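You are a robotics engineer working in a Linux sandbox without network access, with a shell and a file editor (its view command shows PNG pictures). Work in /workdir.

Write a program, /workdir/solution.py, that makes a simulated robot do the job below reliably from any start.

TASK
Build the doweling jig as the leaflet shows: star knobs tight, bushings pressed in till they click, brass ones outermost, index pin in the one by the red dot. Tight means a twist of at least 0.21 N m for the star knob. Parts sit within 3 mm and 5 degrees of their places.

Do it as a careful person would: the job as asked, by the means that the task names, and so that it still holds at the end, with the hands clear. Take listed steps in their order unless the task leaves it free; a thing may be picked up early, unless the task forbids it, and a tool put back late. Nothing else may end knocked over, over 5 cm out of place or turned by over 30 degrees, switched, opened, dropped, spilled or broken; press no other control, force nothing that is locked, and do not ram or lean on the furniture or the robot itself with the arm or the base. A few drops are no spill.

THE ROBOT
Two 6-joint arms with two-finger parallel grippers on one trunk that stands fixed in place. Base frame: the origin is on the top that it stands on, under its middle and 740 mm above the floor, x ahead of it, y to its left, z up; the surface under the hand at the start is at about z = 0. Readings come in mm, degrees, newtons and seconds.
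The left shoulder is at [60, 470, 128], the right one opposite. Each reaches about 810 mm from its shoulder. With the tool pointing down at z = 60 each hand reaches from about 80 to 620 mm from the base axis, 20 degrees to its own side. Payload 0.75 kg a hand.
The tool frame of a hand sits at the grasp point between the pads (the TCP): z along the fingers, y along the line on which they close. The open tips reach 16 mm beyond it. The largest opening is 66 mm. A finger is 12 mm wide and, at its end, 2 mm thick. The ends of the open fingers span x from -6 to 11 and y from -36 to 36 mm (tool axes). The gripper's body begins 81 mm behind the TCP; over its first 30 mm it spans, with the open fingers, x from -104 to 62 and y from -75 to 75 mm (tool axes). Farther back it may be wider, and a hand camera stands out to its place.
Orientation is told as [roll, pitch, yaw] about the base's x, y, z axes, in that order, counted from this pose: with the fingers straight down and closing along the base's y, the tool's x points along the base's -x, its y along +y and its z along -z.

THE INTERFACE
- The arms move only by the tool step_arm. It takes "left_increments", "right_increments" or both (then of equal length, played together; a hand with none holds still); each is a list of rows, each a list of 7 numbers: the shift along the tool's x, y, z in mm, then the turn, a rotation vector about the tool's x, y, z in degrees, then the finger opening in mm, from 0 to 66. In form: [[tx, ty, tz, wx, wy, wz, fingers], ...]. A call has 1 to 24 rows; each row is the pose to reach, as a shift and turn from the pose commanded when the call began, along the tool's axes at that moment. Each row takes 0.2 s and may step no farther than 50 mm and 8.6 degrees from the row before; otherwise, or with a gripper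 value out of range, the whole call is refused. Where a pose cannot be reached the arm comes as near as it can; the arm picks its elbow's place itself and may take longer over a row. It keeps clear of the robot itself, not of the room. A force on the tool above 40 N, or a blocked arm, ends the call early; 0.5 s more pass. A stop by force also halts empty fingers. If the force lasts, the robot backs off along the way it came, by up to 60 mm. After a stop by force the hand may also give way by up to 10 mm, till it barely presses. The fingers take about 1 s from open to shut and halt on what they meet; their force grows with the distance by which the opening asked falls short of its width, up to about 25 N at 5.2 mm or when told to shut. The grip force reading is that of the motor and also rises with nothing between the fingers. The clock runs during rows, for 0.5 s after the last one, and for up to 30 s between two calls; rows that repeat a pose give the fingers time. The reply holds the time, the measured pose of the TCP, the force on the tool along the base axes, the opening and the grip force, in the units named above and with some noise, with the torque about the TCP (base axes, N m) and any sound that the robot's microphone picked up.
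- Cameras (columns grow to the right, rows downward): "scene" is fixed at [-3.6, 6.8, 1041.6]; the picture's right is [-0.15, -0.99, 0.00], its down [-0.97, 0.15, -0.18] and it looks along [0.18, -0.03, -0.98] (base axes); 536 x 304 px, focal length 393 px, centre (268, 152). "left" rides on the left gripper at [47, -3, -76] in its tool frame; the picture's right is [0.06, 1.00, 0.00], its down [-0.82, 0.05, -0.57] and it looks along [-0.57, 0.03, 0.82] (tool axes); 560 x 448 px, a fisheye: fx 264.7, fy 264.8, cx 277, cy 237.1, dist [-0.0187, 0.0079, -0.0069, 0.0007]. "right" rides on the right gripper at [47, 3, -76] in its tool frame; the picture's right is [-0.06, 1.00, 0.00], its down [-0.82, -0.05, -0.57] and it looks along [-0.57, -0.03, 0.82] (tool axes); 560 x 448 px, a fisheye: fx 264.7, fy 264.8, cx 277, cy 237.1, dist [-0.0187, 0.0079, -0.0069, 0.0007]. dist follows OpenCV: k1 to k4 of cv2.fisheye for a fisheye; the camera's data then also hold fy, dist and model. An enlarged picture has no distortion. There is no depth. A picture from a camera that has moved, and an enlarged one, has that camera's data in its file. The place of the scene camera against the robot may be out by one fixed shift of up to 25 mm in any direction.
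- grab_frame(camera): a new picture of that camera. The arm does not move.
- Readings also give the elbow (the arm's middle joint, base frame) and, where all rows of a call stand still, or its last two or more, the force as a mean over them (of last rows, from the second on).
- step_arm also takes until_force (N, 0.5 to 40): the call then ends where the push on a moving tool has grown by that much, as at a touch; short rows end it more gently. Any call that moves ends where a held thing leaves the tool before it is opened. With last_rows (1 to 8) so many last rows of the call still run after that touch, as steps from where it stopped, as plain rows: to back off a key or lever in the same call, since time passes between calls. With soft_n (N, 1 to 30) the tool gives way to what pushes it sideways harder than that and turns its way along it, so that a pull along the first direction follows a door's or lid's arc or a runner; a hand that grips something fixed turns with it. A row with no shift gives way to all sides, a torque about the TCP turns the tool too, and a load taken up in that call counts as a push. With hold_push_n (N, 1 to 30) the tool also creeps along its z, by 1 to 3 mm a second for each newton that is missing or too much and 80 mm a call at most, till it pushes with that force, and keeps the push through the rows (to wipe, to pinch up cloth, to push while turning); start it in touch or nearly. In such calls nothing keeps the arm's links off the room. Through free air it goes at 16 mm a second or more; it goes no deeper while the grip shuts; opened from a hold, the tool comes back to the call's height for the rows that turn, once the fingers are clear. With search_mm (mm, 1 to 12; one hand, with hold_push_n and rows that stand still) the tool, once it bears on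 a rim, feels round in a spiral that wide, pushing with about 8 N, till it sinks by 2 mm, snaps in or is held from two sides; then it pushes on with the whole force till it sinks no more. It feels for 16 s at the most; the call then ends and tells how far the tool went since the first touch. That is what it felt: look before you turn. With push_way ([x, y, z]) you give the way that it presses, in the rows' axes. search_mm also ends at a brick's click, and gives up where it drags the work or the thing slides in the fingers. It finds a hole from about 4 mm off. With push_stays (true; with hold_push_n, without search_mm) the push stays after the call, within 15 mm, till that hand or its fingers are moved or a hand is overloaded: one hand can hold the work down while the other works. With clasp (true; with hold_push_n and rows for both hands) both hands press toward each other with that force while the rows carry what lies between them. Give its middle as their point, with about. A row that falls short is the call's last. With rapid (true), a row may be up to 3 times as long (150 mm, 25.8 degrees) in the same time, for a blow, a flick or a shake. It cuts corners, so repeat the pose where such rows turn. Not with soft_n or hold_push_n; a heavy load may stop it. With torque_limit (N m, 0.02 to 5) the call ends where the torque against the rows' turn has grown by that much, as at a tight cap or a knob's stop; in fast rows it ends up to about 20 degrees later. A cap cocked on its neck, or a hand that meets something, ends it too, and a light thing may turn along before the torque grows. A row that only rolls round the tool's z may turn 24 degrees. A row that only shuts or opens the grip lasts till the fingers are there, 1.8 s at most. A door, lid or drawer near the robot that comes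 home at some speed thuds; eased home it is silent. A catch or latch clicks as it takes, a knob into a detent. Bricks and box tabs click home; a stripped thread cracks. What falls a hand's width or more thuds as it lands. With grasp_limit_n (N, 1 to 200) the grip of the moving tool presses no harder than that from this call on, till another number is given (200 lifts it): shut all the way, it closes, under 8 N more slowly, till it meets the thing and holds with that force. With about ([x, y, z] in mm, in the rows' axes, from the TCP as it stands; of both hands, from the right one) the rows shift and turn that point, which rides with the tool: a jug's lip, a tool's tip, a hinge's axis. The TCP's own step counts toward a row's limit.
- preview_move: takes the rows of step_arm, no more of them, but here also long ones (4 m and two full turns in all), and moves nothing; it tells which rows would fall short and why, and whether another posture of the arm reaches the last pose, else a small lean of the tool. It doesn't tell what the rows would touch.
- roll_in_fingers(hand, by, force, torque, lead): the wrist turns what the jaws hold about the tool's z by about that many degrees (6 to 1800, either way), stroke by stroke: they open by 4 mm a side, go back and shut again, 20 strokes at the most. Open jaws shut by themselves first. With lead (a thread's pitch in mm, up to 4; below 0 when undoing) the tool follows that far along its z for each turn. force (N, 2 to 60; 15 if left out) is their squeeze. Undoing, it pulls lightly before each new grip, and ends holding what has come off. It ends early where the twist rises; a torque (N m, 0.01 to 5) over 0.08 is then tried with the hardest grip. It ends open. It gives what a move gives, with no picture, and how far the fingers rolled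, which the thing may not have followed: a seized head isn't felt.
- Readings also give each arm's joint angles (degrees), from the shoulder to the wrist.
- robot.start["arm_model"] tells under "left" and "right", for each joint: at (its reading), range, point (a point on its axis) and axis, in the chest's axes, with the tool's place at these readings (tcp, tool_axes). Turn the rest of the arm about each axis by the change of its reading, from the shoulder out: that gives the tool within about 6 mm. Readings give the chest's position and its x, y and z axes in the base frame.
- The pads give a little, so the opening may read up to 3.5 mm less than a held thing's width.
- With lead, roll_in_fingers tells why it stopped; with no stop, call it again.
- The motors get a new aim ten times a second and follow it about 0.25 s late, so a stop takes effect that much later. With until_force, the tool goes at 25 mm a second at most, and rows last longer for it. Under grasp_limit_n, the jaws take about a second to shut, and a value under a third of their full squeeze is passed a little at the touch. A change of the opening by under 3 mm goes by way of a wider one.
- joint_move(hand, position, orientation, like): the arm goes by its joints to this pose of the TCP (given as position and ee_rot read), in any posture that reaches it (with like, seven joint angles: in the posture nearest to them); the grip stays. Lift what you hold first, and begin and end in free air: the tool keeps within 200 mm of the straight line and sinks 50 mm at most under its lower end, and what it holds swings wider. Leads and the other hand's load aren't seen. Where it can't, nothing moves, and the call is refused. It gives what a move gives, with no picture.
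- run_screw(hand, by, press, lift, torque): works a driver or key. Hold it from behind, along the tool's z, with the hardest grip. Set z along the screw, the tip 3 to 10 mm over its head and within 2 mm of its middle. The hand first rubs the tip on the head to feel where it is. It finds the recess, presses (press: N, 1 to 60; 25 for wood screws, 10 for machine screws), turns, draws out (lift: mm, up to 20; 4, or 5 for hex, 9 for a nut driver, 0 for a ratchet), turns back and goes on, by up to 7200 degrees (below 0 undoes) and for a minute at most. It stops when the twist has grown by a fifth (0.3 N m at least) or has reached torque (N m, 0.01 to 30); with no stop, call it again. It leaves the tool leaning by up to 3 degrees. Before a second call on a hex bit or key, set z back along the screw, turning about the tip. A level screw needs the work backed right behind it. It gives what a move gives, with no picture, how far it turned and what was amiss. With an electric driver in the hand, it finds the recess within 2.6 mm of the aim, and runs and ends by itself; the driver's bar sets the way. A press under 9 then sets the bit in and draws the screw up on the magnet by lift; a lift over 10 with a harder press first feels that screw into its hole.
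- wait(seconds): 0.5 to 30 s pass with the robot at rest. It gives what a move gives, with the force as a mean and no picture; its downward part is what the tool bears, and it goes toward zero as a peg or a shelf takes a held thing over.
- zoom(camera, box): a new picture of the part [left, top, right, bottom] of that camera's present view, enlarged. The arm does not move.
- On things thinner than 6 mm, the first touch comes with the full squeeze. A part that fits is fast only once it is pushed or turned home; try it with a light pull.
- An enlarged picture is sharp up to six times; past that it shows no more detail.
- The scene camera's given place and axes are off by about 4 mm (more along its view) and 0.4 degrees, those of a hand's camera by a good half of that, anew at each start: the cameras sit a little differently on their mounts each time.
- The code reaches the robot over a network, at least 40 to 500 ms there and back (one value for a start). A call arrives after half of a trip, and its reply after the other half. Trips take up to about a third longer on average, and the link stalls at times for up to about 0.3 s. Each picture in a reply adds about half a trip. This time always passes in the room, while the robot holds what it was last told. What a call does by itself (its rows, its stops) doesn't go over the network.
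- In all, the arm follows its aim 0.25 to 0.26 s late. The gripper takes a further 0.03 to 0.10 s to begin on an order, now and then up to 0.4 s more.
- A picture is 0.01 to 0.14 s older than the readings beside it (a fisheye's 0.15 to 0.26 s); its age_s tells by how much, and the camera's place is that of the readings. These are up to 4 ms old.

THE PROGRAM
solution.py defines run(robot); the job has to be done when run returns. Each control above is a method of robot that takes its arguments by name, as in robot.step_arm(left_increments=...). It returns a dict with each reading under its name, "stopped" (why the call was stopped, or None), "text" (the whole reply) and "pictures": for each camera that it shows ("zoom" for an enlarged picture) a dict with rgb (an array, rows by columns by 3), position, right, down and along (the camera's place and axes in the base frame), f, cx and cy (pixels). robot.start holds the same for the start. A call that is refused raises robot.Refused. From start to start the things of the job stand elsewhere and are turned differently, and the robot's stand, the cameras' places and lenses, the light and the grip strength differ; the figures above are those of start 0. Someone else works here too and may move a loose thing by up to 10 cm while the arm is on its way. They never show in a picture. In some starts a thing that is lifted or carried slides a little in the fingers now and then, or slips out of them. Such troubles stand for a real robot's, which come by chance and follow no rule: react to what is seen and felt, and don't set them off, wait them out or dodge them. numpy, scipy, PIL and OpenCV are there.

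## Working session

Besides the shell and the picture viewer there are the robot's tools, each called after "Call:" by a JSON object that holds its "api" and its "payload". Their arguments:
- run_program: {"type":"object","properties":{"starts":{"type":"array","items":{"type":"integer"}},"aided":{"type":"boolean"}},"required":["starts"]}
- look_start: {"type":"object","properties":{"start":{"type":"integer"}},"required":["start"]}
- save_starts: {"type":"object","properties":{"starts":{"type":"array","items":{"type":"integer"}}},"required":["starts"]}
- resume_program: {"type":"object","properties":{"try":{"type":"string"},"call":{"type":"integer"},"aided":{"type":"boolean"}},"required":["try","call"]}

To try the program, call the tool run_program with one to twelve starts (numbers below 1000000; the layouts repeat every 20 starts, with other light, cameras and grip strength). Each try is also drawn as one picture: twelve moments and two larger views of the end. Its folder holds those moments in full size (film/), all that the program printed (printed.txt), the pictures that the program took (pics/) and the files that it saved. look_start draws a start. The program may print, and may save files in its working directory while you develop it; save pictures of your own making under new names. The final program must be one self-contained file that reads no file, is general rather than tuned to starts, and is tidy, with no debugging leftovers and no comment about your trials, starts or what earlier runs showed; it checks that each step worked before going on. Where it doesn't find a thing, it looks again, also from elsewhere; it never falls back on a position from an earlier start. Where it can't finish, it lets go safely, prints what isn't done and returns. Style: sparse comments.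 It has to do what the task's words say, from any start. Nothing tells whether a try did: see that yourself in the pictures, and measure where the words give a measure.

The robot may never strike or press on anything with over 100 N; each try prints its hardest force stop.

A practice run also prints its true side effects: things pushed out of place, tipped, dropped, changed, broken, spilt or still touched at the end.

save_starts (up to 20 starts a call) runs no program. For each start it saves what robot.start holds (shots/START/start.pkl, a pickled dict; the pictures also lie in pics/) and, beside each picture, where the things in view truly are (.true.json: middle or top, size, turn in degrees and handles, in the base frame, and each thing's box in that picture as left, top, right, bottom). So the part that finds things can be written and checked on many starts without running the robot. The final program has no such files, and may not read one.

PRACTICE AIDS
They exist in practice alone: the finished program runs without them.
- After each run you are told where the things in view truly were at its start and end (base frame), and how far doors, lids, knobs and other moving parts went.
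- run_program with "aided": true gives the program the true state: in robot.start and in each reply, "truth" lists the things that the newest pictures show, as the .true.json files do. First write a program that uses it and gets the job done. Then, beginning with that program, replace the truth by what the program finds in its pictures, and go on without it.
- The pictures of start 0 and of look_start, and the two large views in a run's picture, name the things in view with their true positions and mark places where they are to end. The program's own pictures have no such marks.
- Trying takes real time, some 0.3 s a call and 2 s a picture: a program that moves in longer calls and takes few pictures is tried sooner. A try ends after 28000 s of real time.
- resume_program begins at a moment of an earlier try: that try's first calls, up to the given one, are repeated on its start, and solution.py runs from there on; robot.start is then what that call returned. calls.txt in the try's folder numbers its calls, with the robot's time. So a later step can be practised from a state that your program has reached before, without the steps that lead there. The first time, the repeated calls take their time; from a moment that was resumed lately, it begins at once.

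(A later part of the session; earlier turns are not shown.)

View /workdir/view/a.png

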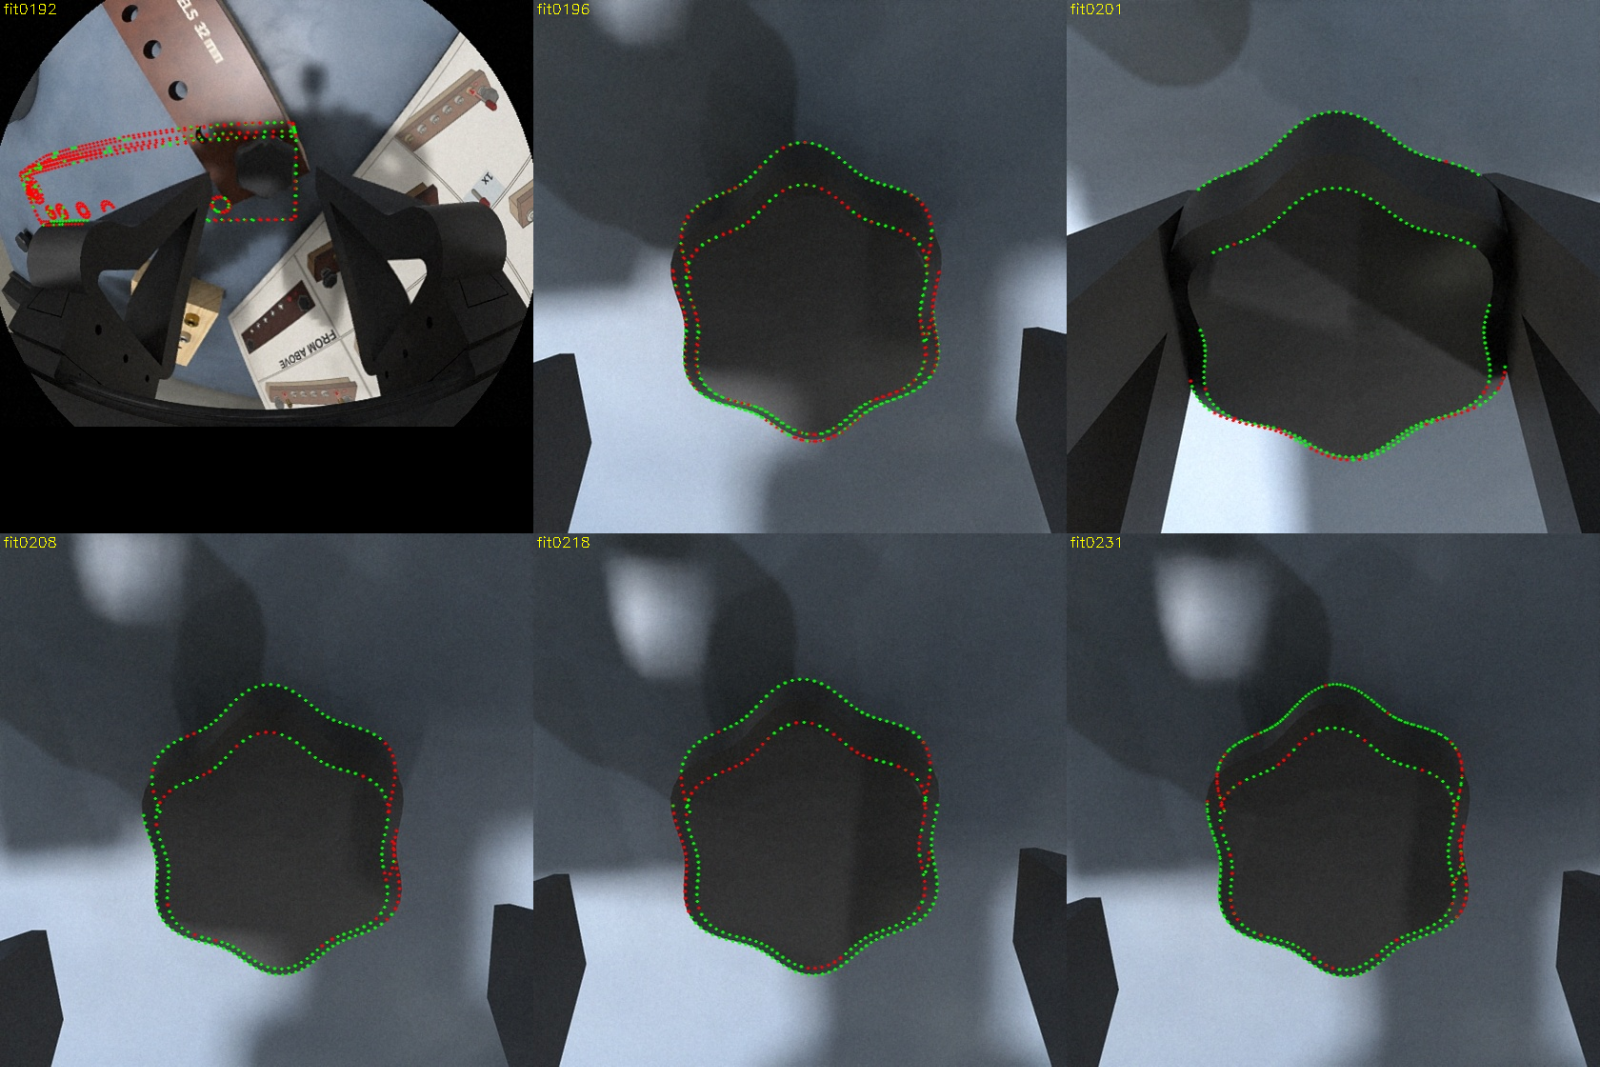

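```bash
cd /workdir; sed -n '128,166p' runs/029_start167/detail.txt | cut -c1-170; cat x_miss.py; cat cq.py | head -30
```

```text
  #126 match star knob ok  q0.73 n245 s1 / q0.72 n245 s0 [ 0.6 -0.2 -0.1]
  #133 match star knob ok  q0.91 n227 s1 [1.4 0.2 0.2] grip [0.6 0.  0.1] tilt 0.8
INJECT offset [4.  0.6 0. ]
  #136 match plate ok  q0.92 n271 s7 [0.9 0.5 0.8]
  #138 match star knob ok  q0.91 n238 s1 [-0.  -0.   0.1] grip [0.4 0.  0.1] tilt 0.8
  #138 match plate ok  q0.87 n105 s2 [0.2 0.2 0.1]
  #138 aimed [0.4 0.3 4.3] [-0.   0.2 -0.2] F [0.8 0.6 3. ] w 28.6
  #139 dipped [ 0.5  0.8 -1.3] [-0.  -0.  -0.2] F [2.3 4.2 8. ] w 28.6
  #140 match star knob ok  q0.93 n238 s0 [0. 0. 0.] grip [ 0.4 -0.   0.1] tilt 0.7
   pull 7.6 rose 1.64 stayed 1.18 n 8502
Trying again: the star knob did not take the thread.
INJECT offset [-1.7  2.   0. ]
  #150 match plate ok  q0.90 n279 s1 [-0.1  0.1  0.2]
  #152 match star knob ok  q0.40 n226 s4 / q0.90 n226 s2 [-0.6 -0.5 -2.6] grip [-0.5  0.   2.7] tilt 3.7
  #152 match plate ok  q0.85 n113 s1 [0.  0.2 0.1]
  #155 aimed [1.3 1.  9.4] [ 0.2  1.  -0.1] F [ -4.5 -12.4  -4.5] w 28.6
  #156 dipped [ 1.  -0.4 -1.9] [-0.2  0.2 -0. ] F [ 1.9  4.8 10. ] w 28.6
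  #157 match star knob ok  q0.91 n245 s0 [-0. -0. -0.] grip [-0.5  0.   2.7] tilt 3.9
   pull 1.5 rose 1.17 stayed 1.51 n 7442
   stroke 316 [295.5  21.4  75.2] twist 0.06 [-4.7 -8.   3.6]
   regrip [295.7  21.3  73.1] rise 1.7 28.6 idle 0.04 [ 7.  15.1  0.5]
   stroke 614 [294.4  21.8  73.8] twist 0.09 [ 0.   1.5 -0.6]
   regrip [298.1  20.8  76.2] rise 2.0 28.6 idle 0.0 [-0.4 -2.8  0.6]
   stroke 912 [295.4  21.5  76.2] twist 0.12 [ -3.8 -10.1  -0.2]
   regrip [298.7  20.8  77. ] rise -1.5 28.6 idle 0.0 [-2.4 -5.6  0.1]
   stroke 1211 [295.9  20.9  76.8] twist 0.06 [ -6.9 -15.2   0.8]
   regrip [299.5  20.9  79. ] rise -3.1 28.6 idle 0.01 [ 8.1 15.8  8.1]
   stroke 1509 [296.1  25.   76.8] twist 0.06 [ 2.5  5.3 15.2]
   regrip [296.7  21.8  74.4] rise -4.1 28.6 idle 0.03 [ 4.8 11.8  1.8]
  #181 step_arm STOP: stopped in row 22 (right hand): the torque grew by the amount asked; the commanded pose is now the measured one
   stroke 1773 [296.2  22.8  72.1] twist 0.20 [ 4.5 11.   3.2]
   step 0.20 [-2.5 -4.8 10. ] [296.   22.5  72. ]
   step 0.25 [-0.5 -2.3 13.2] [295.9  22.3  72. ]
   step 0.27 [ 6.2 13.1 17. ] [295.9  22.2  71.9]
   step 0.30 [ -4.6 -10.3  13.9] [295.9  22.2  72. ]
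   step 0.29 [-1.1 -3.9 14.8] [295.8  22.2  71.9]
   step 0.37 [ 4.7  9.  17. ] [295.8  22.1  72. ]
   tight after 1783
  #192 match plate BAD q0.28 n339 s3 / q0.30 n342 s1 [0. 0. 0.]
_home, _start = Job.home, Job.start_knob
OFF = {}
def home(self, arm, mm=0.0):
    return pose(OFF.get('now', np.zeros(3))) @ _home(self, arm, mm)
def start(self, arm, low, high):
    k = OFF[arm.held] = OFF.get(arm.held, 0) + 1
    a = np.random.default_rng(TAP.n).uniform(0, 360)
    OFF['now'] = yawed(a)[0] * {1: 4.0, 2: 2.6 if arm.held is self.knobs[0] else 1.8}.get(k, 0)
    print('INJECT offset', OFF['now'])
    try: _start(self, arm, low, high)
    finally: OFF['now'] = np.zeros(3)
Job.home, Job.start_knob = home, start
"""commanded vs. measured joints: cq.py run side a b"""
import sys,pickle,numpy as np
from off import *
run,side,a,b=sys.argv[1],sys.argv[2],int(sys.argv[3]),int(sys.argv[4])
import glob
job=ck(run,sorted(glob.glob(f'runs/{run}/ck_*.pkl'))[0].split('ck_')[1][:-4]); arm=getattr(job,side)
L=pickle.load(open(f'runs/{run}/log.pkl','rb'))
C=arm.stated(L[0][2]); qc=np.array(L[0][2][side+'_joint angles'])[JOINTS]*DEG
np.set_printoptions(precision=2,suppress=True,linewidth=200)
for i,(n,k,e) in enumerate(L):
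    if 'left_position' not in e: continue
    q=arm.solve(arm.stated(e),np.array(e[side+'_joint angles'])[JOINTS]*DEG)
    if n=='step_arm' and side+'_increments' in k:
        r=np.array(k[side+'_increments'][-1]); C=C@pose(r[:3],turn(r[3:6]*DEG))
        if e['stopped']: C=arm.stated(e)
        qc=arm.solve(C,q)
        if a<=i<=b: print(i,len(k[side+'_increments']),'q',q/DEG,'cmd-q',(qc-q)/DEG,'z',e[side+'_position'][2],'Fz',e[side+'_contact_force'][2],'w',e[side+'_gripper_width'],'STOP' if e['stopped'] else '')
```

```bash
cd /workdir; grep -H "tight after" runs/02[0-9]_*/detail.txt | awk -F'[/ ]+' '{printf "%s:%s ", $2, $NF} END{print ""}' | sed 's/_start/./g' | fold -w 200; python cq.py 029_start167 right 156 190; sed -n '170,247p' runs/029_start165/detail.txt | cut -c1-150
```

```text
021.104:1717 021.108:1714 021.110:1714 021.113:1714 021.113:1007 021.115:1718 021.115:1718 022.123:1719 022.123:1722 022.124:1712 022.124:1717 022.128:1714 022.128:1728 022.130:1716 022.130:1717 022.1
35:1715 022.135:1716 022.137:1713 022.137:1715 022.138:1000 023.139:1713 023.139:1722 023.140:1717 023.140:1720 023.141:1723 023.141:1738 023.142:1716 023.142:1738 023.142:1741 023.144:1715 023.145:17
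09 023.158:1714 023.158:1823 024.160:1719 024.160:1717 024.161:1717 024.161:1716 024.162:1715 024.162:1717 024.164:1715 024.164:1718 024.173:1715 024.173:1720 024.178:1716 024.178:1719 029.165:1777 02
9.165:1802 029.166:1725 029.166:1713 029.167:1783 
156 7 q [  65.71   45.21   49.32   -3.3    88.49 -157.72] cmd-q [ 0.    0.14  0.59  0.28 -0.51  0.21] z 74.3 Fz 10.0 w 28.6 
158 15 q [ 66.06  45.73  48.66  -3.3   88.41 141.06] cmd-q [-0.36 -0.34  1.39  0.33 -0.59  0.42] z 72.7 Fz 1.8 w 28.8 
160 4 q [ 66.05  45.57  48.9   -3.27  87.97 140.96] cmd-q [-0.07 -2.74  0.86  0.35 -0.53  0.26] z 73.0 Fz -5.6 w 28.8 
161 5 q [ 66.07  45.51  48.77  -3.36  87.95 140.97] cmd-q [-0.1  -3.13  1.22  0.47 -0.94  0.14] z 74.2 Fz -7.6 w 28.8 
163 2 q [ 65.89  45.6   48.94  -3.3   87.6  140.81] cmd-q [ 0.11 -0.16  0.87  0.33 -0.6   0.31] z 72.4 Fz 5.6 w 28.8 
164 2 q [ 65.94  45.82  48.55  -3.43  87.96 157.82] cmd-q [ 0.06 -0.38  1.29  0.45 -0.98  0.63] z 72.4 Fz 3.6 w 28.8 
165 3 q [ 65.87  45.62  49.    -3.41  87.39 157.97] cmd-q [-0.05 -1.46  1.02  0.47 -0.76  0.  ] z 71.9 Fz 2.2 w 53.9 
166 16 q [  65.9    45.48   49.56   -3.41   86.92 -141.89] cmd-q [-0.06 -1.33  0.48  0.43 -0.3  -0.12] z 70.3 Fz 0.5 w 28.6 
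167 15 q [ 66.07  45.38  49.61  -3.47  86.91 156.1 ] cmd-q [-0.25 -1.2   0.57  0.54 -0.46  0.88] z 71.0 Fz -0.6 w 28.6 
168 3 q [ 65.96  45.46  48.87  -3.25  87.36 156.35] cmd-q [-0.13 -1.43  1.15  0.32 -0.73 -0.09] z 74.1 Fz 1.0 w 53.7 
169 16 q [  65.7    45.37   49.16   -3.53   87.25 -143.6 ] cmd-q [ 0.14 -1.35  0.89  0.55 -0.63 -0.12] z 73.5 Fz 0.6 w 28.6 
170 15 q [ 65.99  45.36  49.17  -3.56  87.37 154.6 ] cmd-q [-0.18 -1.32  1.01  0.63 -0.92  0.66] z 73.5 Fz -0.2 w 28.6 
171 3 q [ 66.01  45.4   49.05  -3.42  87.42 154.81] cmd-q [-0.19 -1.27  0.97  0.49 -0.79 -0.05] z 73.8 Fz -3.6 w 53.7 
172 16 q [  65.61   45.36   49.03   -3.43   87.32 -145.11] cmd-q [ 0.23 -1.25  1.01  0.45 -0.7  -0.11] z 74.2 Fz 0.1 w 28.6 
173 15 q [ 65.92  45.32  49.15  -3.56  87.5  153.42] cmd-q [-0.1  -1.17  1.03  0.63 -1.05  0.34] z 74.1 Fz 0.8 w 28.6 
174 3 q [ 65.88  45.3   49.16  -3.33  87.28 153.58] cmd-q [-0.06 -0.98  0.85  0.4  -0.65 -0.01] z 74.1 Fz 1.7 w 53.7 
175 16 q [  65.56   45.14   49.03   -3.49   87.25 -146.16] cmd-q [ 0.28 -0.84  1.01  0.51 -0.63 -0.25] z 76.3 Fz 8.1 w 28.6 
176 2 q [  65.54   45.13   49.06   -3.49   87.24 -146.17] cmd-q [ 0.3   0.95  1.71  0.56 -0.62  0.18] z 76.3 Fz 16.9 w 28.6 
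177 24 q [ 65.91  45.6   48.62  -3.09  86.92 152.32] cmd-q [-0.09  0.5   2.29  0.2  -0.47  0.68] z 73.9 Fz 15.2 w 28.8 
178 3 q [ 65.89  45.64  48.71  -3.32  87.47 152.39] cmd-q [-0.07 -1.06  1.3   0.39 -0.83  0.08] z 73.2 Fz 1.0 w 53.7 
179 16 q [  65.86   45.52   49.25   -3.48   87.02 -147.54] cmd-q [-0.02 -0.95  0.79  0.5  -0.4   0.03] z 71.6 Fz 1.8 w 28.6 
180 2 q [  65.81   45.9    48.53   -3.4    87.66 -147.53] cmd-q [ 0.03  0.43  2.23  0.47 -1.04  0.15] z 71.6 Fz 12.0 w 28.6 
181 24 q [ 65.82  45.93  48.92  -3.13  87.07 115.61] cmd-q [-0.  0. -0.  0.  0. -0.] z 69.2 Fz 3.2 w 28.8 STOP
182 2 q [ 65.87  46.07  48.68  -3.28  87.34 115.26] cmd-q [0.02 1.54 1.11 0.01 0.21 0.35] z 69.2 Fz 8.2 w 28.8 
183 3 q [ 65.89  46.17  48.5   -3.31  87.58 115.67] cmd-q [ 0.01  1.44  1.29  0.04 -0.03  2.94] z 69.2 Fz 10.0 w 28.8 
184 3 q [ 65.91  46.17  48.49  -3.37  87.62 118.69] cmd-q [-0.02  1.44  1.3   0.1  -0.08  2.92] z 69.2 Fz 13.2 w 28.8 
185 3 q [ 65.91  46.13  48.6   -3.36  87.54 121.28] cmd-q [-0.02  1.48  1.19  0.1  -0.    3.32] z 69.1 Fz 17.0 w 28.8 
186 2 q [ 65.88  46.03  48.76  -3.28  87.43 121.26] cmd-q [0.01 1.85 1.19 0.13 0.1  0.03] z 69.2 Fz 18.8 w 28.8 
187 3 q [ 65.85  46.14  48.57  -3.23  87.59 121.32] cmd-q [ 0.04  1.74  1.38  0.07 -0.07  2.96] z 69.1 Fz 13.9 w 28.8 
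188 3 q [ 65.87  46.08  48.68  -3.24  87.5  123.54] cmd-q [0.02 1.8  1.27 0.09 0.02 3.75] z 69.1 Fz 14.8 w 28.8 
189 3 q [ 65.85  46.13  48.59  -3.19  87.62 126.3 ] cmd-q [ 0.05  1.74  1.37  0.03 -0.1   3.99] z 69.1 Fz 17.0 w 28.8 
190 3 q [ 65.88  46.18  48.55  -3.24  87.53 125.14] cmd-q [-0.03 -0.06  0.06  0.04  0.06  1.16] z 68.8 Fz 2.0 w 44.9 
  #177 dipped [ 0.4 -0.  -1.3] [ 0.1 -0.2 -0.1] F [-5.8 -7.8  3.9] w 28.5
  #178 match star knob ok  q0.92 n241 s0 [-0. -0. -0.] grip [-0.3  0.1 -1.8] tilt 0.3
   pull 2.2 rose 0.48 stayed 0.60 n 11403
   regrip [294.  -40.6  72.3] rise 0.7 28.5 idle 0.03 [2.6 6.6 0.5]
   stroke 276 [294.1 -40.7  72.1] twist 0.05 [3.6 8.9 0.9]
   regrip [293.8 -41.1  72.4] rise 0.6 28.5 idle 0.02 [ 1.6  4.2 -0.1]
   stroke 396 [293.7 -41.4  72.3] twist 0.05 [-2.2 -2.8  0.5]
   regrip [294.4 -41.4  72.8] rise -0.0 28.5 idle 0.04 [2.5 4.9 0.2]
   stroke 516 [293.7 -41.1  72.6] twist 0.05 [-2.4 -3.9 -0.4]
   regrip [293.4 -40.8  73. ] rise -0.7 28.5 idle 0.02 [1.3 2.9 0. ]
   stroke 635 [293.6 -40.9  73. ] twist 0.09 [-4.7 -8.9  0.7]
   regrip [294.  -41.   72.2] rise -1.5 28.5 idle 0.02 [-0.7 -2.8  0.4]
   stroke 756 [293.8 -41.4  72. ] twist 0.07 [-1.1 -1.1 -0.3]
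   regrip [293.6 -41.2  72.8] rise -1.0 28.5 idle 0.03 [ -6.4 -11.7  -0.1]
   stroke 875 [294.  -40.7  72.4] twist 0.09 [-2.8 -4.9 -0.6]
   regrip [293.9 -40.7  72.5] rise -1.8 28.5 idle 0.02 [-0.3 -1.3  0.5]
   stroke 995 [293.7 -41.1  72.1] twist 0.06 [-3.7 -5.1 -0.2]
   regrip [294.1 -40.8  72.5] rise -1.9 28.5 idle 0.0 [-4.5 -7.8  0.1]
   stroke 1116 [293.9 -40.5  72.3] twist 0.09 [-4.3 -7.5  0.4]
   regrip [294.1 -40.6  71.3] rise -2.5 28.5 idle 0.02 [3.1 5.6 4.7]
   stroke 1235 [293.1 -41.9  71.1] twist 0.09 [ -4.4 -10.5  -0.2]
   regrip [293.8 -41.2  71.3] rise -1.7 28.5 idle 0.04 [-0.9 -2.4  2.5]
   stroke 1355 [293.7 -40.8  70.9] twist 0.07 [-2.9 -6.4  0.6]
   regrip [293.9 -41.   70.3] rise -1.9 28.5 idle 0.03 [-2.4 -4.6  1.2]
   stroke 1476 [293.5 -41.4  69.2] twist 0.07 [-3.6 -6.5 13.7]
   regrip [293.7 -40.6  68.8] rise -0.7 28.5 idle 0.01 [-3.5 -7.6  0.1]
   stroke 1595 [293.6 -40.5  67.9] twist 0.11 [ 2.9  4.  18.2]
   regrip [294.  -41.2  68.3] rise 0.3 28.5 idle 0.12 [-1.8 -2.6  0. ]
   stroke 1716 [293.4 -41.4  67.4] twist 0.10 [-1.8 -3.8 14.3]
   regrip [294.2 -40.9  67.3] rise 0.8 28.5 idle 0.04 [-3.8 -8.  -0.4]
  #230 step_arm STOP: stopped in row 6 (right hand): the torque grew by the amount asked; the commanded pose is now the measured one
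   stroke 1772 [294.  -41.3  66.8] twist 0.19 [1.7 2.4 1.9]
   step 0.26 [ 4.4  7.  18.8] [293.7 -41.4  66.8]
   step 0.32 [ 3.6  4.8 19.6] [293.7 -41.4  66.8]
   step 0.35 [-1.1 -2.3 13.2] [293.7 -41.4  66.8]
   tight after 1777
  #237 match plate ok  q0.90 n117 s4 [ 0.6 -1.2  0.2]
 == step 6 fit_knob call 237 t 464
  #239 match star knob ok  q0.65 n247 s8 / q0.66 n247 s8 [-0.   0.2 -0.2]
  #244 match star knob ok  q0.96 n224 s1 [-0.3  0.2  0.2] grip [ 1.5  0.3 -0.4] tilt 1.2
INJECT offset [ 3.3 -2.2  0. ]
  #247 match plate ok  q0.97 n113 s0 [-0.3  0.2  0. ]
  #249 match star knob ok  q0.92 n217 s0 [ 0. -0.  0.] grip [ 1.5  0.3 -0.5] tilt 1.3
  #249 match plate ok  q0.97 n103 s21 [0.3 0.4 0.3]
  #254 aimed [-0.   1.6  8.1] [ 0.9 -0.6  0.1] F [ 1.1 11.8  3.2] w 28.5
  #255 dipped [-0.2  0.2 -1. ] [-0.2 -0.1  0.1] F [ -1.9 -16.9   4.9] w 28.5
  #256 match star knob ok  q0.94 n231 s0 [ 0.  -0.   0.1] grip [ 1.5  0.3 -0.5] tilt 1.2
   pull 0.6 rose 1.08 stayed 2.57 n 7140
   regrip [110.   66.8  74.3] rise -0.1 28.5 idle 0.0 [ 0.1 -1.7 -0.1]
   stroke 406 [108.5  67.5  74.2] twist 0.04 [ -1.1 -12.9   0.5]
   regrip [109.1  67.7  75. ] rise -0.4 28.5 idle 0.01 [ -1.3 -12.1  -0.6]
   stroke 587 [111.5  67.8  75. ] twist 0.10 [1.3 6.5 2.4]
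   regrip [110.5  66.8  75.3] rise -1.8 28.5 idle 0.03 [ -1.  -15.6  -0.3]
   stroke 766 [108.8  68.5  74.9] twist 0.04 [ 0.1 -4.7  0.4]
   regrip [109.   66.6  73.9] rise -2.3 28.5 idle 0.01 [ -1.2 -19.8   0.1]
   stroke 946 [110.1  67.5  73.6] twist 0.04 [ 0.  -4.  -0.2]
   regrip [110.5  65.7  70.5] rise -1.7 28.5 idle 0.01 [ 0.7  0.2 -0.7]
   stroke 1126 [108.6  67.4  71.6] twist 0.05 [-1.2 -8.6 -0.5]
   regrip [109.2  67.2  72.7] rise -0.3 28.9 idle 0.01 [-0.2 -0.8 -0.1]
   stroke 1306 [111.   67.6  72.2] twist 0.02 [0.8 2.6 2. ]
   regrip [110.7  67.1  72.4] rise -1.5 28.9 idle 0.0 [ -1.3 -10.8   0.5]
   stroke 1486 [108.9  69.2  71. ] twist 0.05 [ 0.5 12.3 15.6]
   regrip [109.7  66.9  71.4] rise -0.9 28.5 idle 0.0 [ -0.6 -19.1   0.6]
   stroke 1667 [109.2  68.   69.7] twist 0.10 [ 0.1  2.9 14.5]
   regrip [109.9  67.2  69.9] rise 0.0 28.5 idle 0.02 [0.9 8.3 1.6]
  #292 step_arm STOP: stopped in row 10 (right hand): the torque grew by the amount asked; the commanded pose is now the measured one
   stroke 1784 [109.5  67.6  68.7] twist 0.15 [-1.2 -1.6 -0.4]
   step 0.14 [ 0.2 -9.5 12.8] [109.3  67.6  68.6]
   step 0.16 [ 1.2  2.2 14.5] [109.3  67.6  68.6]
   step 0.22 [-0.9 -9.8 11.2] [109.3  67.6  68.6]
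   step 0.21 [ 1.9 11.5 19.6] [109.2  67.6  68.6]
   step 0.26 [ 0.5  2.3 16.4] [109.3  67.6  68.5]
   step 0.33 [ 0.7  6.7 18.3] [109.2  67.6  68.5]
   step 0.34 [ 1.3 11.3 18.9] [109.2  67.7  68.5]
   step 0.27 [ -1.3 -10.9  15.5] [109.2  67.7  68.4]
   step 0.38 [ 1.2  2.3 19.7] [109.2  67.7  68.4]
   tight after 1802
  #307 match plate ok  q0.96 n234 s3 [-0.  -3.1  0.1]
```

```bash
cd /workdir; python cq.py 029_start167 right 123 158 | cut -c1-150; python cq.py 024_start160 right 120 200 | cut -c1-150 | head -60
```

```text
125 18 q [ 73.52  -2.58 127.44  -4.03  55.55 -13.76] cmd-q [ 0.29  0.08  0.63  0.51 -0.43 -0.01] z 59.6 Fz 4.9 w 44.4 
127 6 q [ 73.62   1.34 130.17  -4.59  48.15 -13.08] cmd-q [ 0.09  0.06  0.69  0.59 -0.65 -0.23] z 28.4 Fz 4.7 w 44.4 
128 10 q [ 73.72   1.34 130.15  -4.72  48.14 -13.2 ] cmd-q [ 0.02 -0.51  0.01  0.52 -0.1   0.01] z 28.5 Fz -3.3 w 44.4 
129 10 q [ 73.71   1.33 130.08  -5.22  48.57 -12.4 ] cmd-q [ 0.02 -0.5   0.08  0.65 -0.39 -0.39] z 28.9 Fz -3.9 w 44.4 
130 7 q [ 73.71   2.71 130.08  -5.26  48.34 -12.36] cmd-q [ 0.04 -0.01  0.08  0.68 -0.16 -0.43] z 21.9 Fz 0.0 w 44.4 
131 3 q [ 73.71   2.71 130.    -5.32  48.21 -12.11] cmd-q [ 0.03 -0.48  0.15  0.71 -0.27 -0.64] z 22.2 Fz -0.3 w 28.6 
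132 6 q [ 73.55   0.91 128.6   -5.08  51.38 -12.85] cmd-q [ 0.19 -1.16  0.04  0.42 -0.43  0.33] z 37.0 Fz -7.9 w 28.6 
134 15 q [ 69.2   12.41  97.55  -5.34  69.43 -79.85] cmd-q [-0.37  0.11 -0.41  0.59  0.24 -0.42] z 106.9 Fz -2.7 w 28.6 
135 15 q [  65.77   39.92   54.82   -4.79   84.12 -157.63] cmd-q [ 0.01 -0.12  0.44  0.3  -0.34 -0.05] z 96.1 Fz -0.5 w 28.6 
137 6 q [  65.78   41.09   56.05   -4.85   81.61 -157.81] cmd-q [ 0.   -0.75  1.39  0.45 -1.09  0.06] z 78.8 Fz 3.0 w 28.6 
139 5 q [  65.76   41.57   56.24   -4.78   81.12 -157.9 ] cmd-q [-0.02  0.03  0.5   0.38 -0.16  0.02] z 73.2 Fz 8.0 w 28.6 
141 15 q [ 65.44  41.77  55.87  -4.78  81.5  140.78] cmd-q [ 0.28 -0.11  0.95  0.43 -0.68  0.33] z 73.2 Fz 9.5 w 28.6 
143 4 q [ 65.5   40.96  55.89  -4.72  81.44 140.92] cmd-q [-0.13 -2.08  0.64  0.44 -0.57 -0.23] z 80.8 Fz -3.6 w 28.6 
145 5 q [ 65.44  41.55  56.25  -4.58  81.26 140.88] cmd-q [ 0.02 -0.02  0.3   0.35 -0.45 -0.04] z 73.3 Fz 1.8 w 28.6 
146 15 q [  65.68   41.76   55.89   -4.76   81.1  -161.59] cmd-q [-0.21 -0.26  0.7   0.49 -0.31 -0.56] z 73.2 Fz 6.7 w 28.6 
148 7 q [  65.69   40.92   51.26   -4.62   86.21 -161.92] cmd-q [-0.08 -2.33  0.56  0.32 -0.53 -0.03] z 105.3 Fz -6.4 w 28.6 
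149 4 q [  66.23   39.81   54.39   -4.68   84.22 -157.1 ] cmd-q [ 0.18 -1.93  0.57  0.36 -0.13  0.19] z 99.4 Fz -1.0 w 28.6 
151 6 q [  66.23   40.16   57.26   -4.5    80.69 -157.16] cmd-q [ 0.21 -0.09  0.7   0.33 -0.42  0.01] z 81.2 Fz 3.9 w 28.6 
153 3 q [  65.74   44.29   49.32   -2.95   88.4  -157.8 ] cmd-q [-0.16 -0.14 -0.12  0.43  0.02 -0.1 ] z 83.0 Fz -3.2 w 28.6 
154 10 q [  65.75   44.26   48.81   -3.13   89.02 -157.71] cmd-q [-0.05 -1.32  1.15  0.31 -1.07  0.05] z 86.0 Fz -3.5 w 28.6 
155 10 q [  65.77   44.3    48.83   -3.36   88.96 -157.68] cmd-q [-0.07 -1.36  1.13  0.33 -0.99  0.17] z 85.6 Fz -4.5 w 28.6 
156 7 q [  65.71   45.21   49.32   -3.3    88.49 -157.72] cmd-q [ 0.    0.14  0.59  0.28 -0.51  0.21] z 74.3 Fz 10.0 w 28.6 
158 15 q [ 66.06  45.73  48.66  -3.3   88.41 141.06] cmd-q [-0.36 -0.34  1.39  0.33 -0.59  0.42] z 72.7 Fz 1.8 w 28.8 
139 14 q [ 54.5  -30.99 133.42  -0.82  88.62  -8.84] cmd-q [ 0.39  0.51 -0.05  0.17  0.53  0.19] z 155.1 Fz 3.2 w 44.9 
140 14 q [103.45 -20.45 144.78  -0.57  57.13 -17.77] cmd-q [-0.13  0.53  0.26  1.09 -0.41 -1.03] z 60.9 Fz 5.1 w 44.9 
143 7 q [103.4  -24.13 140.77  -0.49  64.73 -17.81] cmd-q [-0.19 -0.42 -0.54  0.78  0.19 -0.3 ] z 91.8 Fz -7.1 w 44.9 
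144 7 q [103.68 -23.4  131.85  -1.3   73.05   2.63] cmd-q [-0.03  0.11 -0.77  0.76  0.38 -0.22] z 132.3 Fz -4.8 w 65.9 
146 11 q [107.61 -26.91 111.66  -1.22  96.63 -38.24] cmd-q [-0.46  0.1  -0.55  0.78  0.25 -0.94] z 250.1 Fz -6.2 w 65.9 
148 8 q [130.81 -31.2  134.35  -0.94  85.49 -37.08] cmd-q [ 0.02 -0.41 -0.15  0.82 -0.14 -0.48] z 149.6 Fz 3.6 w 65.9 
150 11 q [125.88 -29.24 151.41  -1.55  61.77   4.08] cmd-q [-0.34  0.39 -0.01  1.04 -0.4  -0.5 ] z 59.8 Fz 4.0 w 44.9 
152 6 q [124.88 -25.88 156.84  -0.96  48.51   2.69] cmd-q [ 0.36 -0.29  0.25  1.09 -0.16 -0.15] z 27.4 Fz 5.1 w 44.9 
153 5 q [124.85 -25.76 156.78  -0.94  48.74   2.44] cmd-q [ 0.25 -0.46 -0.4   1.12  0.27 -0.27] z 27.3 Fz -4.4 w 44.9 
154 9 q [124.89 -24.13 156.79  -1.01  48.6    2.43] cmd-q [ 0.21  0.27 -0.46  1.22  0.2  -0.52] z 23.0 Fz 2.7 w 44.9 
155 3 q [124.91 -24.11 156.73  -1.01  48.65   2.35] cmd-q [ 0.21 -0.37 -0.38  1.15  0.01 -0.45] z 23.2 Fz 0.1 w 28.5 
156 6 q [124.94 -27.07 155.14  -0.97  52.89   2.2 ] cmd-q [ 0.13 -0.56 -0.87  1.03  0.4  -0.32] z 37.4 Fz -8.2 w 28.5 
158 20 q [  56.65   39.39   54.94   -0.58   86.99 -154.25] cmd-q [-0.1  -0.12  0.37  0.08 -0.38 -0.25] z 99.5 Fz -3.2 w 28.5 
160 6 q [  56.87   39.86   57.33   -0.72   84.09 -154.38] cmd-q [ 0.1   0.15  0.67  0.24 -0.49 -0.16] z 82.7 Fz 4.0 w 28.5 
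162 5 q [  56.91   39.93   57.25   -0.85   84.28 -154.33] cmd-q [-0.03 -0.9   0.54  0.23 -0.83 -0.04] z 82.5 Fz -3.0 w 28.5 
163 5 q [  56.87   39.9    57.34   -0.85   84.22 -154.37] cmd-q [ 0.04 -0.81  0.39  0.28 -0.73  0.04] z 82.3 Fz 0.6 w 28.5 
164 5 q [  56.89   39.88   57.35   -0.67   83.92 -154.37] cmd-q [-0.01 -0.82  0.49  0.2  -0.53  0.  ] z 82.4 Fz 1.4 w 28.5 
165 5 q [  56.9    40.55   57.53   -0.68   83.74 -154.36] cmd-q [ 0.01  0.42  0.32  0.12 -0.25  0.  ] z 75.3 Fz 11.8 w 28.5 
167 15 q [ 56.87  40.89  57.05  -0.74  83.93 144.15] cmd-q [ 0.02  0.11  0.94  0.23 -0.61  0.48] z 74.6 Fz 7.5 w 28.5 
168 2 q [ 56.88  40.81  57.23  -0.7   83.78 162.04] cmd-q [ 0.01  0.19  0.78  0.17 -0.48  0.24] z 74.4 Fz 10.1 w 28.5 
169 3 q [ 56.88  40.85  57.15  -0.61  83.85 162.02] cmd-q [ 0.02 -1.18  0.87  0.07 -0.53  0.01] z 74.4 Fz -0.1 w 53.4 
170 16 q [  56.87   40.84   57.21   -0.77   83.92 -137.88] cmd-q [ 0.03 -1.17  0.81  0.19 -0.59 -0.07] z 74.2 Fz -0.6 w 28.5 
171 15 q [ 56.8   40.66  57.67  -0.71  83.38 160.66] cmd-q [ 0.1  -0.96  0.5   0.17 -0.23  0.37] z 73.5 Fz 0.5 w 28.5 
172 3 q [ 56.77  40.71  57.58  -0.59  83.67 160.72] cmd-q [ 0.13 -1.07  0.45  0.05 -0.35 -0.06] z 73.5 Fz -3.3 w 53.4 
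173 16 q [  56.83   40.71   57.46   -0.67   83.65 -139.32] cmd-q [ 0.07 -1.06  0.56  0.09 -0.32 -0.  ] z 74.1 Fz 1.4 w 28.5 
174 15 q [ 56.83  40.59  57.79  -0.88  83.36 159.42] cmd-q [ 0.06 -0.91  0.37  0.34 -0.22  0.24] z 73.5 Fz 0.1 w 28.5 
175 3 q [ 56.84  40.55  57.85  -0.79  83.38 159.42] cmd-q [ 0.05 -0.86  0.17  0.25 -0.06 -0.  ] z 73.6 Fz -2.5 w 53.4 
176 16 q [  56.84   40.73   57.24   -0.8    84.04 -140.51] cmd-q [ 0.07 -1.03  0.78  0.22 -0.71 -0.06] z 75.1 Fz 0.7 w 28.5 
177 15 q [ 56.91  40.67  57.46  -0.83  83.63 157.89] cmd-q [-0.01 -0.94  0.7   0.3  -0.48  0.53] z 74.5 Fz -0.6 w 28.5 
178 3 q [ 56.9   40.66  57.48  -0.74  83.66 157.97] cmd-q [-0.   -0.79  0.55  0.2  -0.34 -0.09] z 74.5 Fz -1.1 w 53.4 
179 16 q [  56.9    40.65   57.28   -0.65   84.15 -142.07] cmd-q [ 0.   -0.78  0.74  0.07 -0.82 -0.04] z 75.6 Fz 1.0 w 28.5 
180 2 q [  56.93   40.55   57.47   -0.71   83.99 -142.03] cmd-q [-0.02  1.    1.34  0.14 -0.69 -0.03] z 75.6 Fz 17.3 w 28.5 
181 24 q [ 56.76  40.6   57.68  -0.64  83.67 156.62] cmd-q [ 0.14  0.97  1.29  0.11 -0.56  0.31] z 74.0 Fz 17.8 w 28.5 
182 3 q [ 56.75  40.61  57.75  -0.58  83.73 156.6 ] cmd-q [ 0.15 -0.52  0.28  0.05 -0.41  0.01] z 73.6 Fz -1.1 w 53.4 
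183 16 q [  56.83   40.71   57.48   -0.62   83.83 -143.34] cmd-q [ 0.07 -0.62  0.55  0.04 -0.5  -0.03] z 74.1 Fz 0.2 w 28.5 
184 2 q [  56.86   40.76   57.37   -0.7    83.95 -143.3 ] cmd-q [ 0.05  1.    1.45  0.12 -0.65 -0.03] z 74.2 Fz 11.6 w 28.5 
185 24 q [56.67 40.91 57.28 -0.7  83.82 50.62] cmd-q [-0.  0. -0.  0.  0. -0.] z 73.2 Fz 1.0 w 28.5 STOP
186 2 q [56.66 40.85 57.39 -0.7  83.77 50.51] cmd-q [ 0.23  1.72  0.98  0.03 -0.07  0.1 ] z 73.2 Fz 17.1 w 28.5 
187 3 q [56.65 40.86 57.37 -0.67 83.79 51.4 ] cmd-q [ 0.24  1.71  1.    0.   -0.1   2.21] z 73.2 Fz 16.0 w 28.5 
188 3 q [56.67 40.93 57.24 -0.71 83.9  54.22] cmd-q [ 0.22  1.64  1.12  0.04 -0.21  2.39] z 73.2 Fz 12.7 w 28.5 
189 3 q [56.66 40.89 57.32 -0.69 83.84 56.91] cmd-q [ 0.23  1.68  1.05  0.03 -0.15  2.7 ] z 73.2 Fz 12.0 w 28.5 
190 2 q [56.66 40.89 57.32 -0.69 83.84 57.01] cmd-q [ 0.23  1.94  1.2   0.03 -0.17 -0.1 ] z 73.2 Fz 14.2 w 28.5 
191 3 q [56.68 40.97 57.17 -0.73 84.   57.43] cmd-q [ 0.22  1.86  1.35  0.07 -0.32  2.48] z 73.2 Fz 17.5 w 28.5 
192 3 q [56.67 40.96 57.22 -0.72 83.95 60.03] cmd-q [ 0.22  1.87  1.31  0.06 -0.28  2.88] z 73.1 Fz 17.8 w 28.5 
193 3 q [56.67 40.94 57.24 -0.71 83.92 62.63] cmd-q [ 0.23  1.88  1.28  0.05 -0.25  3.28] z 73.1 Fz 16.8 w 28.5 
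194 3 q [56.69 40.88 57.36 -0.79 83.82 65.46] cmd-q [ 0.2   1.95  1.17  0.13 -0.15  3.45] z 73.1 Fz 16.9 w 28.5 
195 3 q [56.67 40.9  57.37 -0.76 83.92 64.93] cmd-q [ 0.02 -0.03  0.01 -0.02 -0.12  0.53] z 72.9 Fz -2.1 w 44.5 
196 9 q [56.71 40.62 51.87 -0.67 89.95 64.49] cmd-q [-0.04 -1.55  0.03 -0.08 -0.05  0.47] z 104.2 Fz -6.2 w 44.5 
198 13 q [ 86.61  17.35 100.38  -4.47  62.67 132.09] cmd-q [-0.03  1.16 -0.68  0.83  0.29  0.58] z 57.6 Fz 4.0 w 44.5 
200 6 q [ 86.38  20.76 101.8   -3.82  57.21 132.47] cmd-q [-0.27  0.96 -0.48  0.96  0.3   0.26] z 26.4 Fz 5.3 w 44.5 
```

```bash
cd /workdir; for r in 023_start158 023_start141 023_start142 022_start128; do echo == $r; grep -B14 -A2 -E "tight after (172[5-9]|17[3-9]|18)" runs/$r/detail.txt | cut -c1-130; done
```

```text
== 023_start158
   stroke 1444 [132.2 -78.2  71.7] twist 0.10 [-0.6 -0.6 16.7]
   regrip [131.7 -80.2  68.9] rise -0.6 30.2 idle 0.03 [-1.  -7.1  0.4]
   stroke 1624 [132.7 -78.6  69.1] twist 0.02 [ 1.5  2.7 10.1]
   regrip [132.2 -78.3  72.7] rise 1.4 32.2 idle 0.03 [ 1.5 11.4 -0.3]
   stroke 1802 [133.3 -83.7  71.3] twist 0.14 [-0.5 -7.  14.4]
   regrip [132.7 -84.6  69.2] rise -1.1 30.8 idle 0.06 [0.3 0.1 2.8]
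  #279 step_arm STOP: stopped in row 3 (right hand): the torque grew by the amount asked; the commanded pose is now the measured o
   stroke 1812 [131.8 -86.1  69.1] twist 0.12 [-0.7 -1.1  1.1]
   step 0.10 [ 0.2 -3.4 13.8] [131.8 -86.1  69.1]
   step 0.21 [ 0.2  3.4 18.8] [131.5 -86.   69.1]
   step 0.31 [-0.5 -3.6 14.9] [131.3 -86.   69.1]
   step 0.22 [ 1.7  4.7 18.7] [131.2 -85.9  69. ]
   step 0.34 [-0.2 -3.3 17. ] [131.  -85.8  69. ]
   step 0.35 [-0.9 -6.8 16. ] [130.8 -85.5  69. ]
   tight after 1823
  #290 match plate ok  q0.39 n149 s2 / q0.91 n193 s5 [  3.7 -14.4   0.1]
 == step 7 fit_bushing call 290 t 621
== 023_start141
   stroke 1256 [109.4 -59.5  68.3] twist 0.08 [ 0.  -2.9 -0.2]
   regrip [109.7 -58.3  73.4] rise 2.4 32.2 idle 0.04 [1.3 3.4 0. ]
   stroke 1436 [110.7 -62.7  72.7] twist 0.09 [ 0.9 -3.8 15.8]
   regrip [110.4 -62.9  67.9] rise -2.6 30.4 idle 0.05 [  0.  -10.6   0.3]
   stroke 1616 [107.7 -59.6  68. ] twist 0.07 [-0.6  2.9 10.9]
   regrip [108.4 -58.2  72.3] rise 1.5 32.0 idle 0.01 [ 1.   8.1 -0.3]
  #274 step_arm STOP: stopped in row 10 (right hand): the torque grew by the amount asked; the commanded pose is now the measured 
   stroke 1727 [110.7 -60.4  71.6] twist 0.16 [-0.5  2.5 -0.2]
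   step 0.16 [-0.2 -5.  13.5] [110.6 -60.5  71.6]
   step 0.24 [ 1.4  4.9 16. ] [110.5 -60.5  71.6]
   step 0.25 [ 1.8  7.4 17.5] [110.5 -60.6  71.5]
   step 0.23 [ 0.4 -0.2 18.1] [110.5 -60.7  71.4]
   step 0.28 [ 1.1 -2.3 17.1] [110.4 -60.7  71.5]
   step 0.42 [ 0.4 -4.1 15.2] [110.4 -60.8  71.4]
   tight after 1738
  #285 match plate ok  q0.93 n179 s10 [-5.1 -3.5 -0.1]
 == step 7 fit_bushing call 285 t 646
== 023_start142
Trying again: the fingers have lost the star knob.
  #230 match star knob ok  q0.78 n259 s4 / q0.78 n259 s2 [2.8 2.2 0.1]
   stroke 772 [154.   60.   72.7] twist 0.07 [ 0.8 -0.7  0.2]
   regrip [153.7  59.5  75.6] rise 0.7 28.7 idle 0.02 [ 1.7 -7.7 -0.1]
   stroke 1070 [153.7  59.8  75.2] twist 0.08 [ 0.3 -3.3  0. ]
   regrip [153.3  60.2  71.7] rise -2.8 28.6 idle 0.0 [-1.3  5.5  1.1]
   stroke 1368 [153.8  59.2  70.7] twist 0.09 [ 1.6 -2.3  4.3]
   regrip [153.   58.5  74.5] rise 0.7 28.6 idle 0.01 [ 0.8 -3.   0.2]
   stroke 1667 [154.8  58.6  73.1] twist 0.03 [ 1.8 -2.9  9.6]
   regrip [154.   58.6  69.5] rise -2.8 28.6 idle 0.02 [-1.4  3.9  2.5]
  #251 step_arm STOP: stopped in row 7 (left hand): the torque grew by the amount asked; the commanded pose is now the measured on
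   stroke 1737 [153.   59.3  69.4] twist 0.26 [ 1.6 -2.  -0.2]
   step 0.28 [-1.9  5.  10.8] [153.2  59.4  69.4]
   step 0.36 [ 0.  -2.9 15.4] [153.2  59.5  69.3]
   tight after 1738
  #257 match plate BAD q0.31 n87 s8 / q0.40 n93 s7 [0. 0. 0.]
Trying again: the plate is not where it was.
  #265 trial plate q0.63 n147 s0
  #265 trial plate q0.51 n150 s1
  #269 trial plate q0.82 n133 s1
  #269 trial plate q0.60 n143 s0
  #271 match star knob ok  q0.75 n254 s8 / q0.78 n254 s6 [ 1.5 -0.6  1. ]
Trying again: the star knob lies otherwise than it seemed.
  #275 match star knob ok  q0.79 n253 s1 / q0.80 n253 s1 [ 0.2 -0.2 -0.1]
  #280 step_arm STOP: stopped in row 2 (left hand): the torque grew by the amount asked; the commanded pose is now the measured on
   stroke 1741 [153.4  59.4  66. ] twist 0.19 [ 1.  -2.4 -0.4]
   step 0.17 [-0.4  0.5 13.8] [153.5  59.4  65.9]
   step 0.52 [-3.1  4.8 13.1] [153.6  59.4  65.8]
   tight after 1741
  #286 match plate ok  q0.92 n253 s4 [5.8 7.  0.4]
 == step 7 fit_bushing call 286 t 725
== 022_start128
   regrip [128.  -81.7  74.2] 28.5 idle 0.01 [-0.5 -2.5 -0.6]
   stroke 616 [126.5 -80.5  73.6] twist 0.06 [0.4 1.1 0.8]
   regrip [125.9 -80.1  73.9] 28.5 idle 0.03 [-0.5  2.4  0.3]
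   stroke 915 [125.7 -80.6  73.4] twist 0.03 [-0.4 -5.6  0.5]
   regrip [124.4 -80.3  73.8] 28.5 idle 0.02 [-0.1  3.8  0.1]
   stroke 1214 [124.1 -80.7  73.2] twist 0.05 [-0.8 -5.1 -0.9]
   regrip [123.4 -79.9  73.5] 28.5 idle 0.06 [-0.9 -1.6  0. ]
   stroke 1512 [124.  -80.6  72.1] twist 0.05 [ 1.1  3.3 13.1]
   regrip [122.7 -80.9  72.4] 28.5 idle 0.03 [0.8 1.2 0. ]
  #298 step_arm STOP: stopped in row 17 (right hand): the torque grew by the amount asked; the commanded pose is now the measured 
   stroke 1723 [124.8 -80.6  71.1] twist 0.24 [1.2 2.1 2. ]
   step 0.25 [-1.   0.  14.4] [124.8 -80.7  71. ]
   step 0.29 [ 1.8  6.5 17.7] [124.8 -80.7  71. ]
   step 0.39 [ 0.1 -4.4 14.3] [124.8 -80.7  71. ]
   tight after 1728
  #305 match plate ok  q0.41 n215 s0 / q0.95 n225 s13 [ -1.4 -22.3   0.6]
 == step 7 fit_bushing call 305 t 609
```

```bash
cd /workdir; sed -n '88,260p' runs/029_start168/detail.txt | cut -c1-170 | grep -v "trial .* q0.[0-4]"
```

```text
  #51 match fence ok  q0.78 n225 s0 / q0.76 n225 s0 [ 0.1 -0.  -0.1] grip [ 3.  -0.  -4.3] tilt 0.7
  #56 match fence ok  q0.88 n178 s1 / q0.86 n180 s1 [-0.5 -0.1  0.4]
 == step 2 fit_plate call 56 t 130
  #59 match plate ok  q1.00 n253 s4 [-0.8 -0.4  0.9]
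  #59 trial plate q1.00 n253 s0
  #59 trial plate q0.67 n239 s0
  #65 match plate ok  q0.99 n288 s0 [-0.2 -0.2 -0.1] grip [4.2 0.2 7.2] tilt 0.2
  #68 match fence ok  q0.87 n107 s5 / q0.87 n107 s4 [ 1.2 -0.6  1.1]
Trying again: the fence is not where it was.
  #79 trial fence q0.99 n63 s0
  #80 step_arm: heard: thud
  #80 step_arm STOP: stopped in row 12 (left hand): the held thing left the tool; the commanded pose is now the measured one
Trying again: the left arm stopped in row 12 (left hand): the held thing left the tool; the commanded pose is now the measured one.
  #84 trial plate q1.00 n187 s4
  #84 trial plate q0.61 n177 s6
  #84 trial plate q0.54 n182 s0
  #84 trial plate q1.00 n187 s8
  #84 trial plate q1.00 n187 s29
  #84 trial plate q0.58 n182 s8
  #84 trial plate q0.63 n187 s8
  #84 trial plate q0.65 n190 s6
  #84 trial plate q0.64 n188 s10
  #88 match plate ok  q0.99 n234 s1 [ 0.6 -0.1  0.1]
  #88 trial plate q0.97 n234 s0
  #88 trial plate q0.62 n248 s0
  #95 match plate ok  q0.98 n263 s0 [ 0.2 -0.2  0.1] grip [3.3 0.  6. ] tilt 0.5
  #97 match fence ok  q0.67 n173 s25 / q0.95 n174 s3 [ 1.3 -3.2  0.8]
  #99 match fence ok  q1.00 n76 s1 [ 0.  -0.2 -0.3]
  #101 match plate ok  q0.99 n263 s0 [-0.  0. -0.] grip [3.3 0.1 6. ] tilt 0.6
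  #103 match plate ok  q1.00 n263 s0 [0. 0. 0.] grip [3.3 0.1 6. ] tilt 0.6
  #104 aimed [0.2 0.7 6.8] [-0.8 -0.8 -0.1] F [ 2.2  5.7 -5.6] w 57.5
  #105 dipped [-0.7 -0.6 -2.5] [ 0.1  0.  -0. ] F [-3.  -6.5 -0.7] w 57.5
  #106 down [-0.2  0.5  0.6] [ 0.   0.2 -0.1] F [-0.2  0.   5. ] w 57.5
  #109 match plate ok  q0.99 n226 s2 [-0.1  0.5  0.4]
   height 0.1
 == step 3 fit_washer call 109 t 251
  #112 match washer BAD q0.15 n285 s6 / q0.18 n284 s1 [0. 0. 0.]
Trying again: the washer is not where it was.
  #126 trial washer q0.51 n82 s7
  #128 trial washer q0.64 n118 s38
  #130 match washer stand ok  q1.00 n47 s1 [-0.6  0.5 -0. ]
  #131 trial washer q0.51 n72 s9
  #134 match plate ok  q0.92 n311 s2 [ 0.3 -0.5  0.1]
  #140 match bushing block ok  q1.00 n103 s1 [-0.3  0.3  0.1]
  #141 trial washer q0.52 n26 s9
  #143 trial washer q0.53 n34 s9
  #160 trial washer q0.66 n105 s3
  #178 trial washer q0.65 n107 s3
  #180 trial washer q0.50 n81 s4
  #184 trial washer q0.76 n110 s2
  #186 match washer ok  q0.84 n295 s3 / q0.84 n295 s3 [-0.1  0.2  1. ]
  #192 match washer ok  q0.92 n289 s0 [-0.5 -0.7  0.1] grip [ 4.1  0.1 13.4] tilt 0.2
  #194 match plate ok  q0.91 n279 s2 [ 0.1  0.  -0.6]
  #196 match washer ok  q0.98 n228 s0 [0. 0. 0.] grip [ 4.1  0.1 13.4] tilt 0.2
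  #196 match plate ok  q0.69 n237 s12 [-0.1 -0.   0.5]
  #198 aimed [ 0.8 -0.8  8.4] [ 0.3 -1.  -0.1] F [  7.  -12.7   2.3] w 22.4
  #199 dipped [-0.1  0.8 -0.9] [ 0.2  0.4 -0. ] F [-8.5 15.1  3.8] w 22.4
  #200 wiggled [-0.7  1.4 -4.4] [0.1 0.9 0.4] F [-0.6 -0.1  7.4] w 21.1
  #201 down [-0.7  1.3  3.6] [0.1 0.9 0.3] F [-7.5 11.7  5.7] w 21.1
  #202 match washer ok  q0.43 n249 s5 / q0.52 n246 s2 [ 0.6 -0.4 -0.6] grip [ 3.4  0.4 14. ] tilt 6.4
  #204 down [0.2 0.5 2.6] [ 1.3 -5.1  0.4] F [-6.5 12.1  4.6] w 21.2
  #207 match plate ok  q0.92 n293 s1 [-0.2  0.1  0. ]
  #208 match washer BAD q0.36 n246 s19 [0. 0. 0.]
  #211 match plate ok  q0.80 n103 s1 / q0.80 n103 s0 [ 0.1  0.1 -0. ]
  #212 match washer BAD q0.22 n186 s8 [0. 0. 0.]
Trying again: the washer does not sit in its place.
  #216 trial washer q0.54 n146 s1
  #216 trial washer none
  #216 trial washer none
  #226 match plate ok  q0.88 n313 s1 / q0.88 n313 s0 [-0.1 -0.1  0.2]
```

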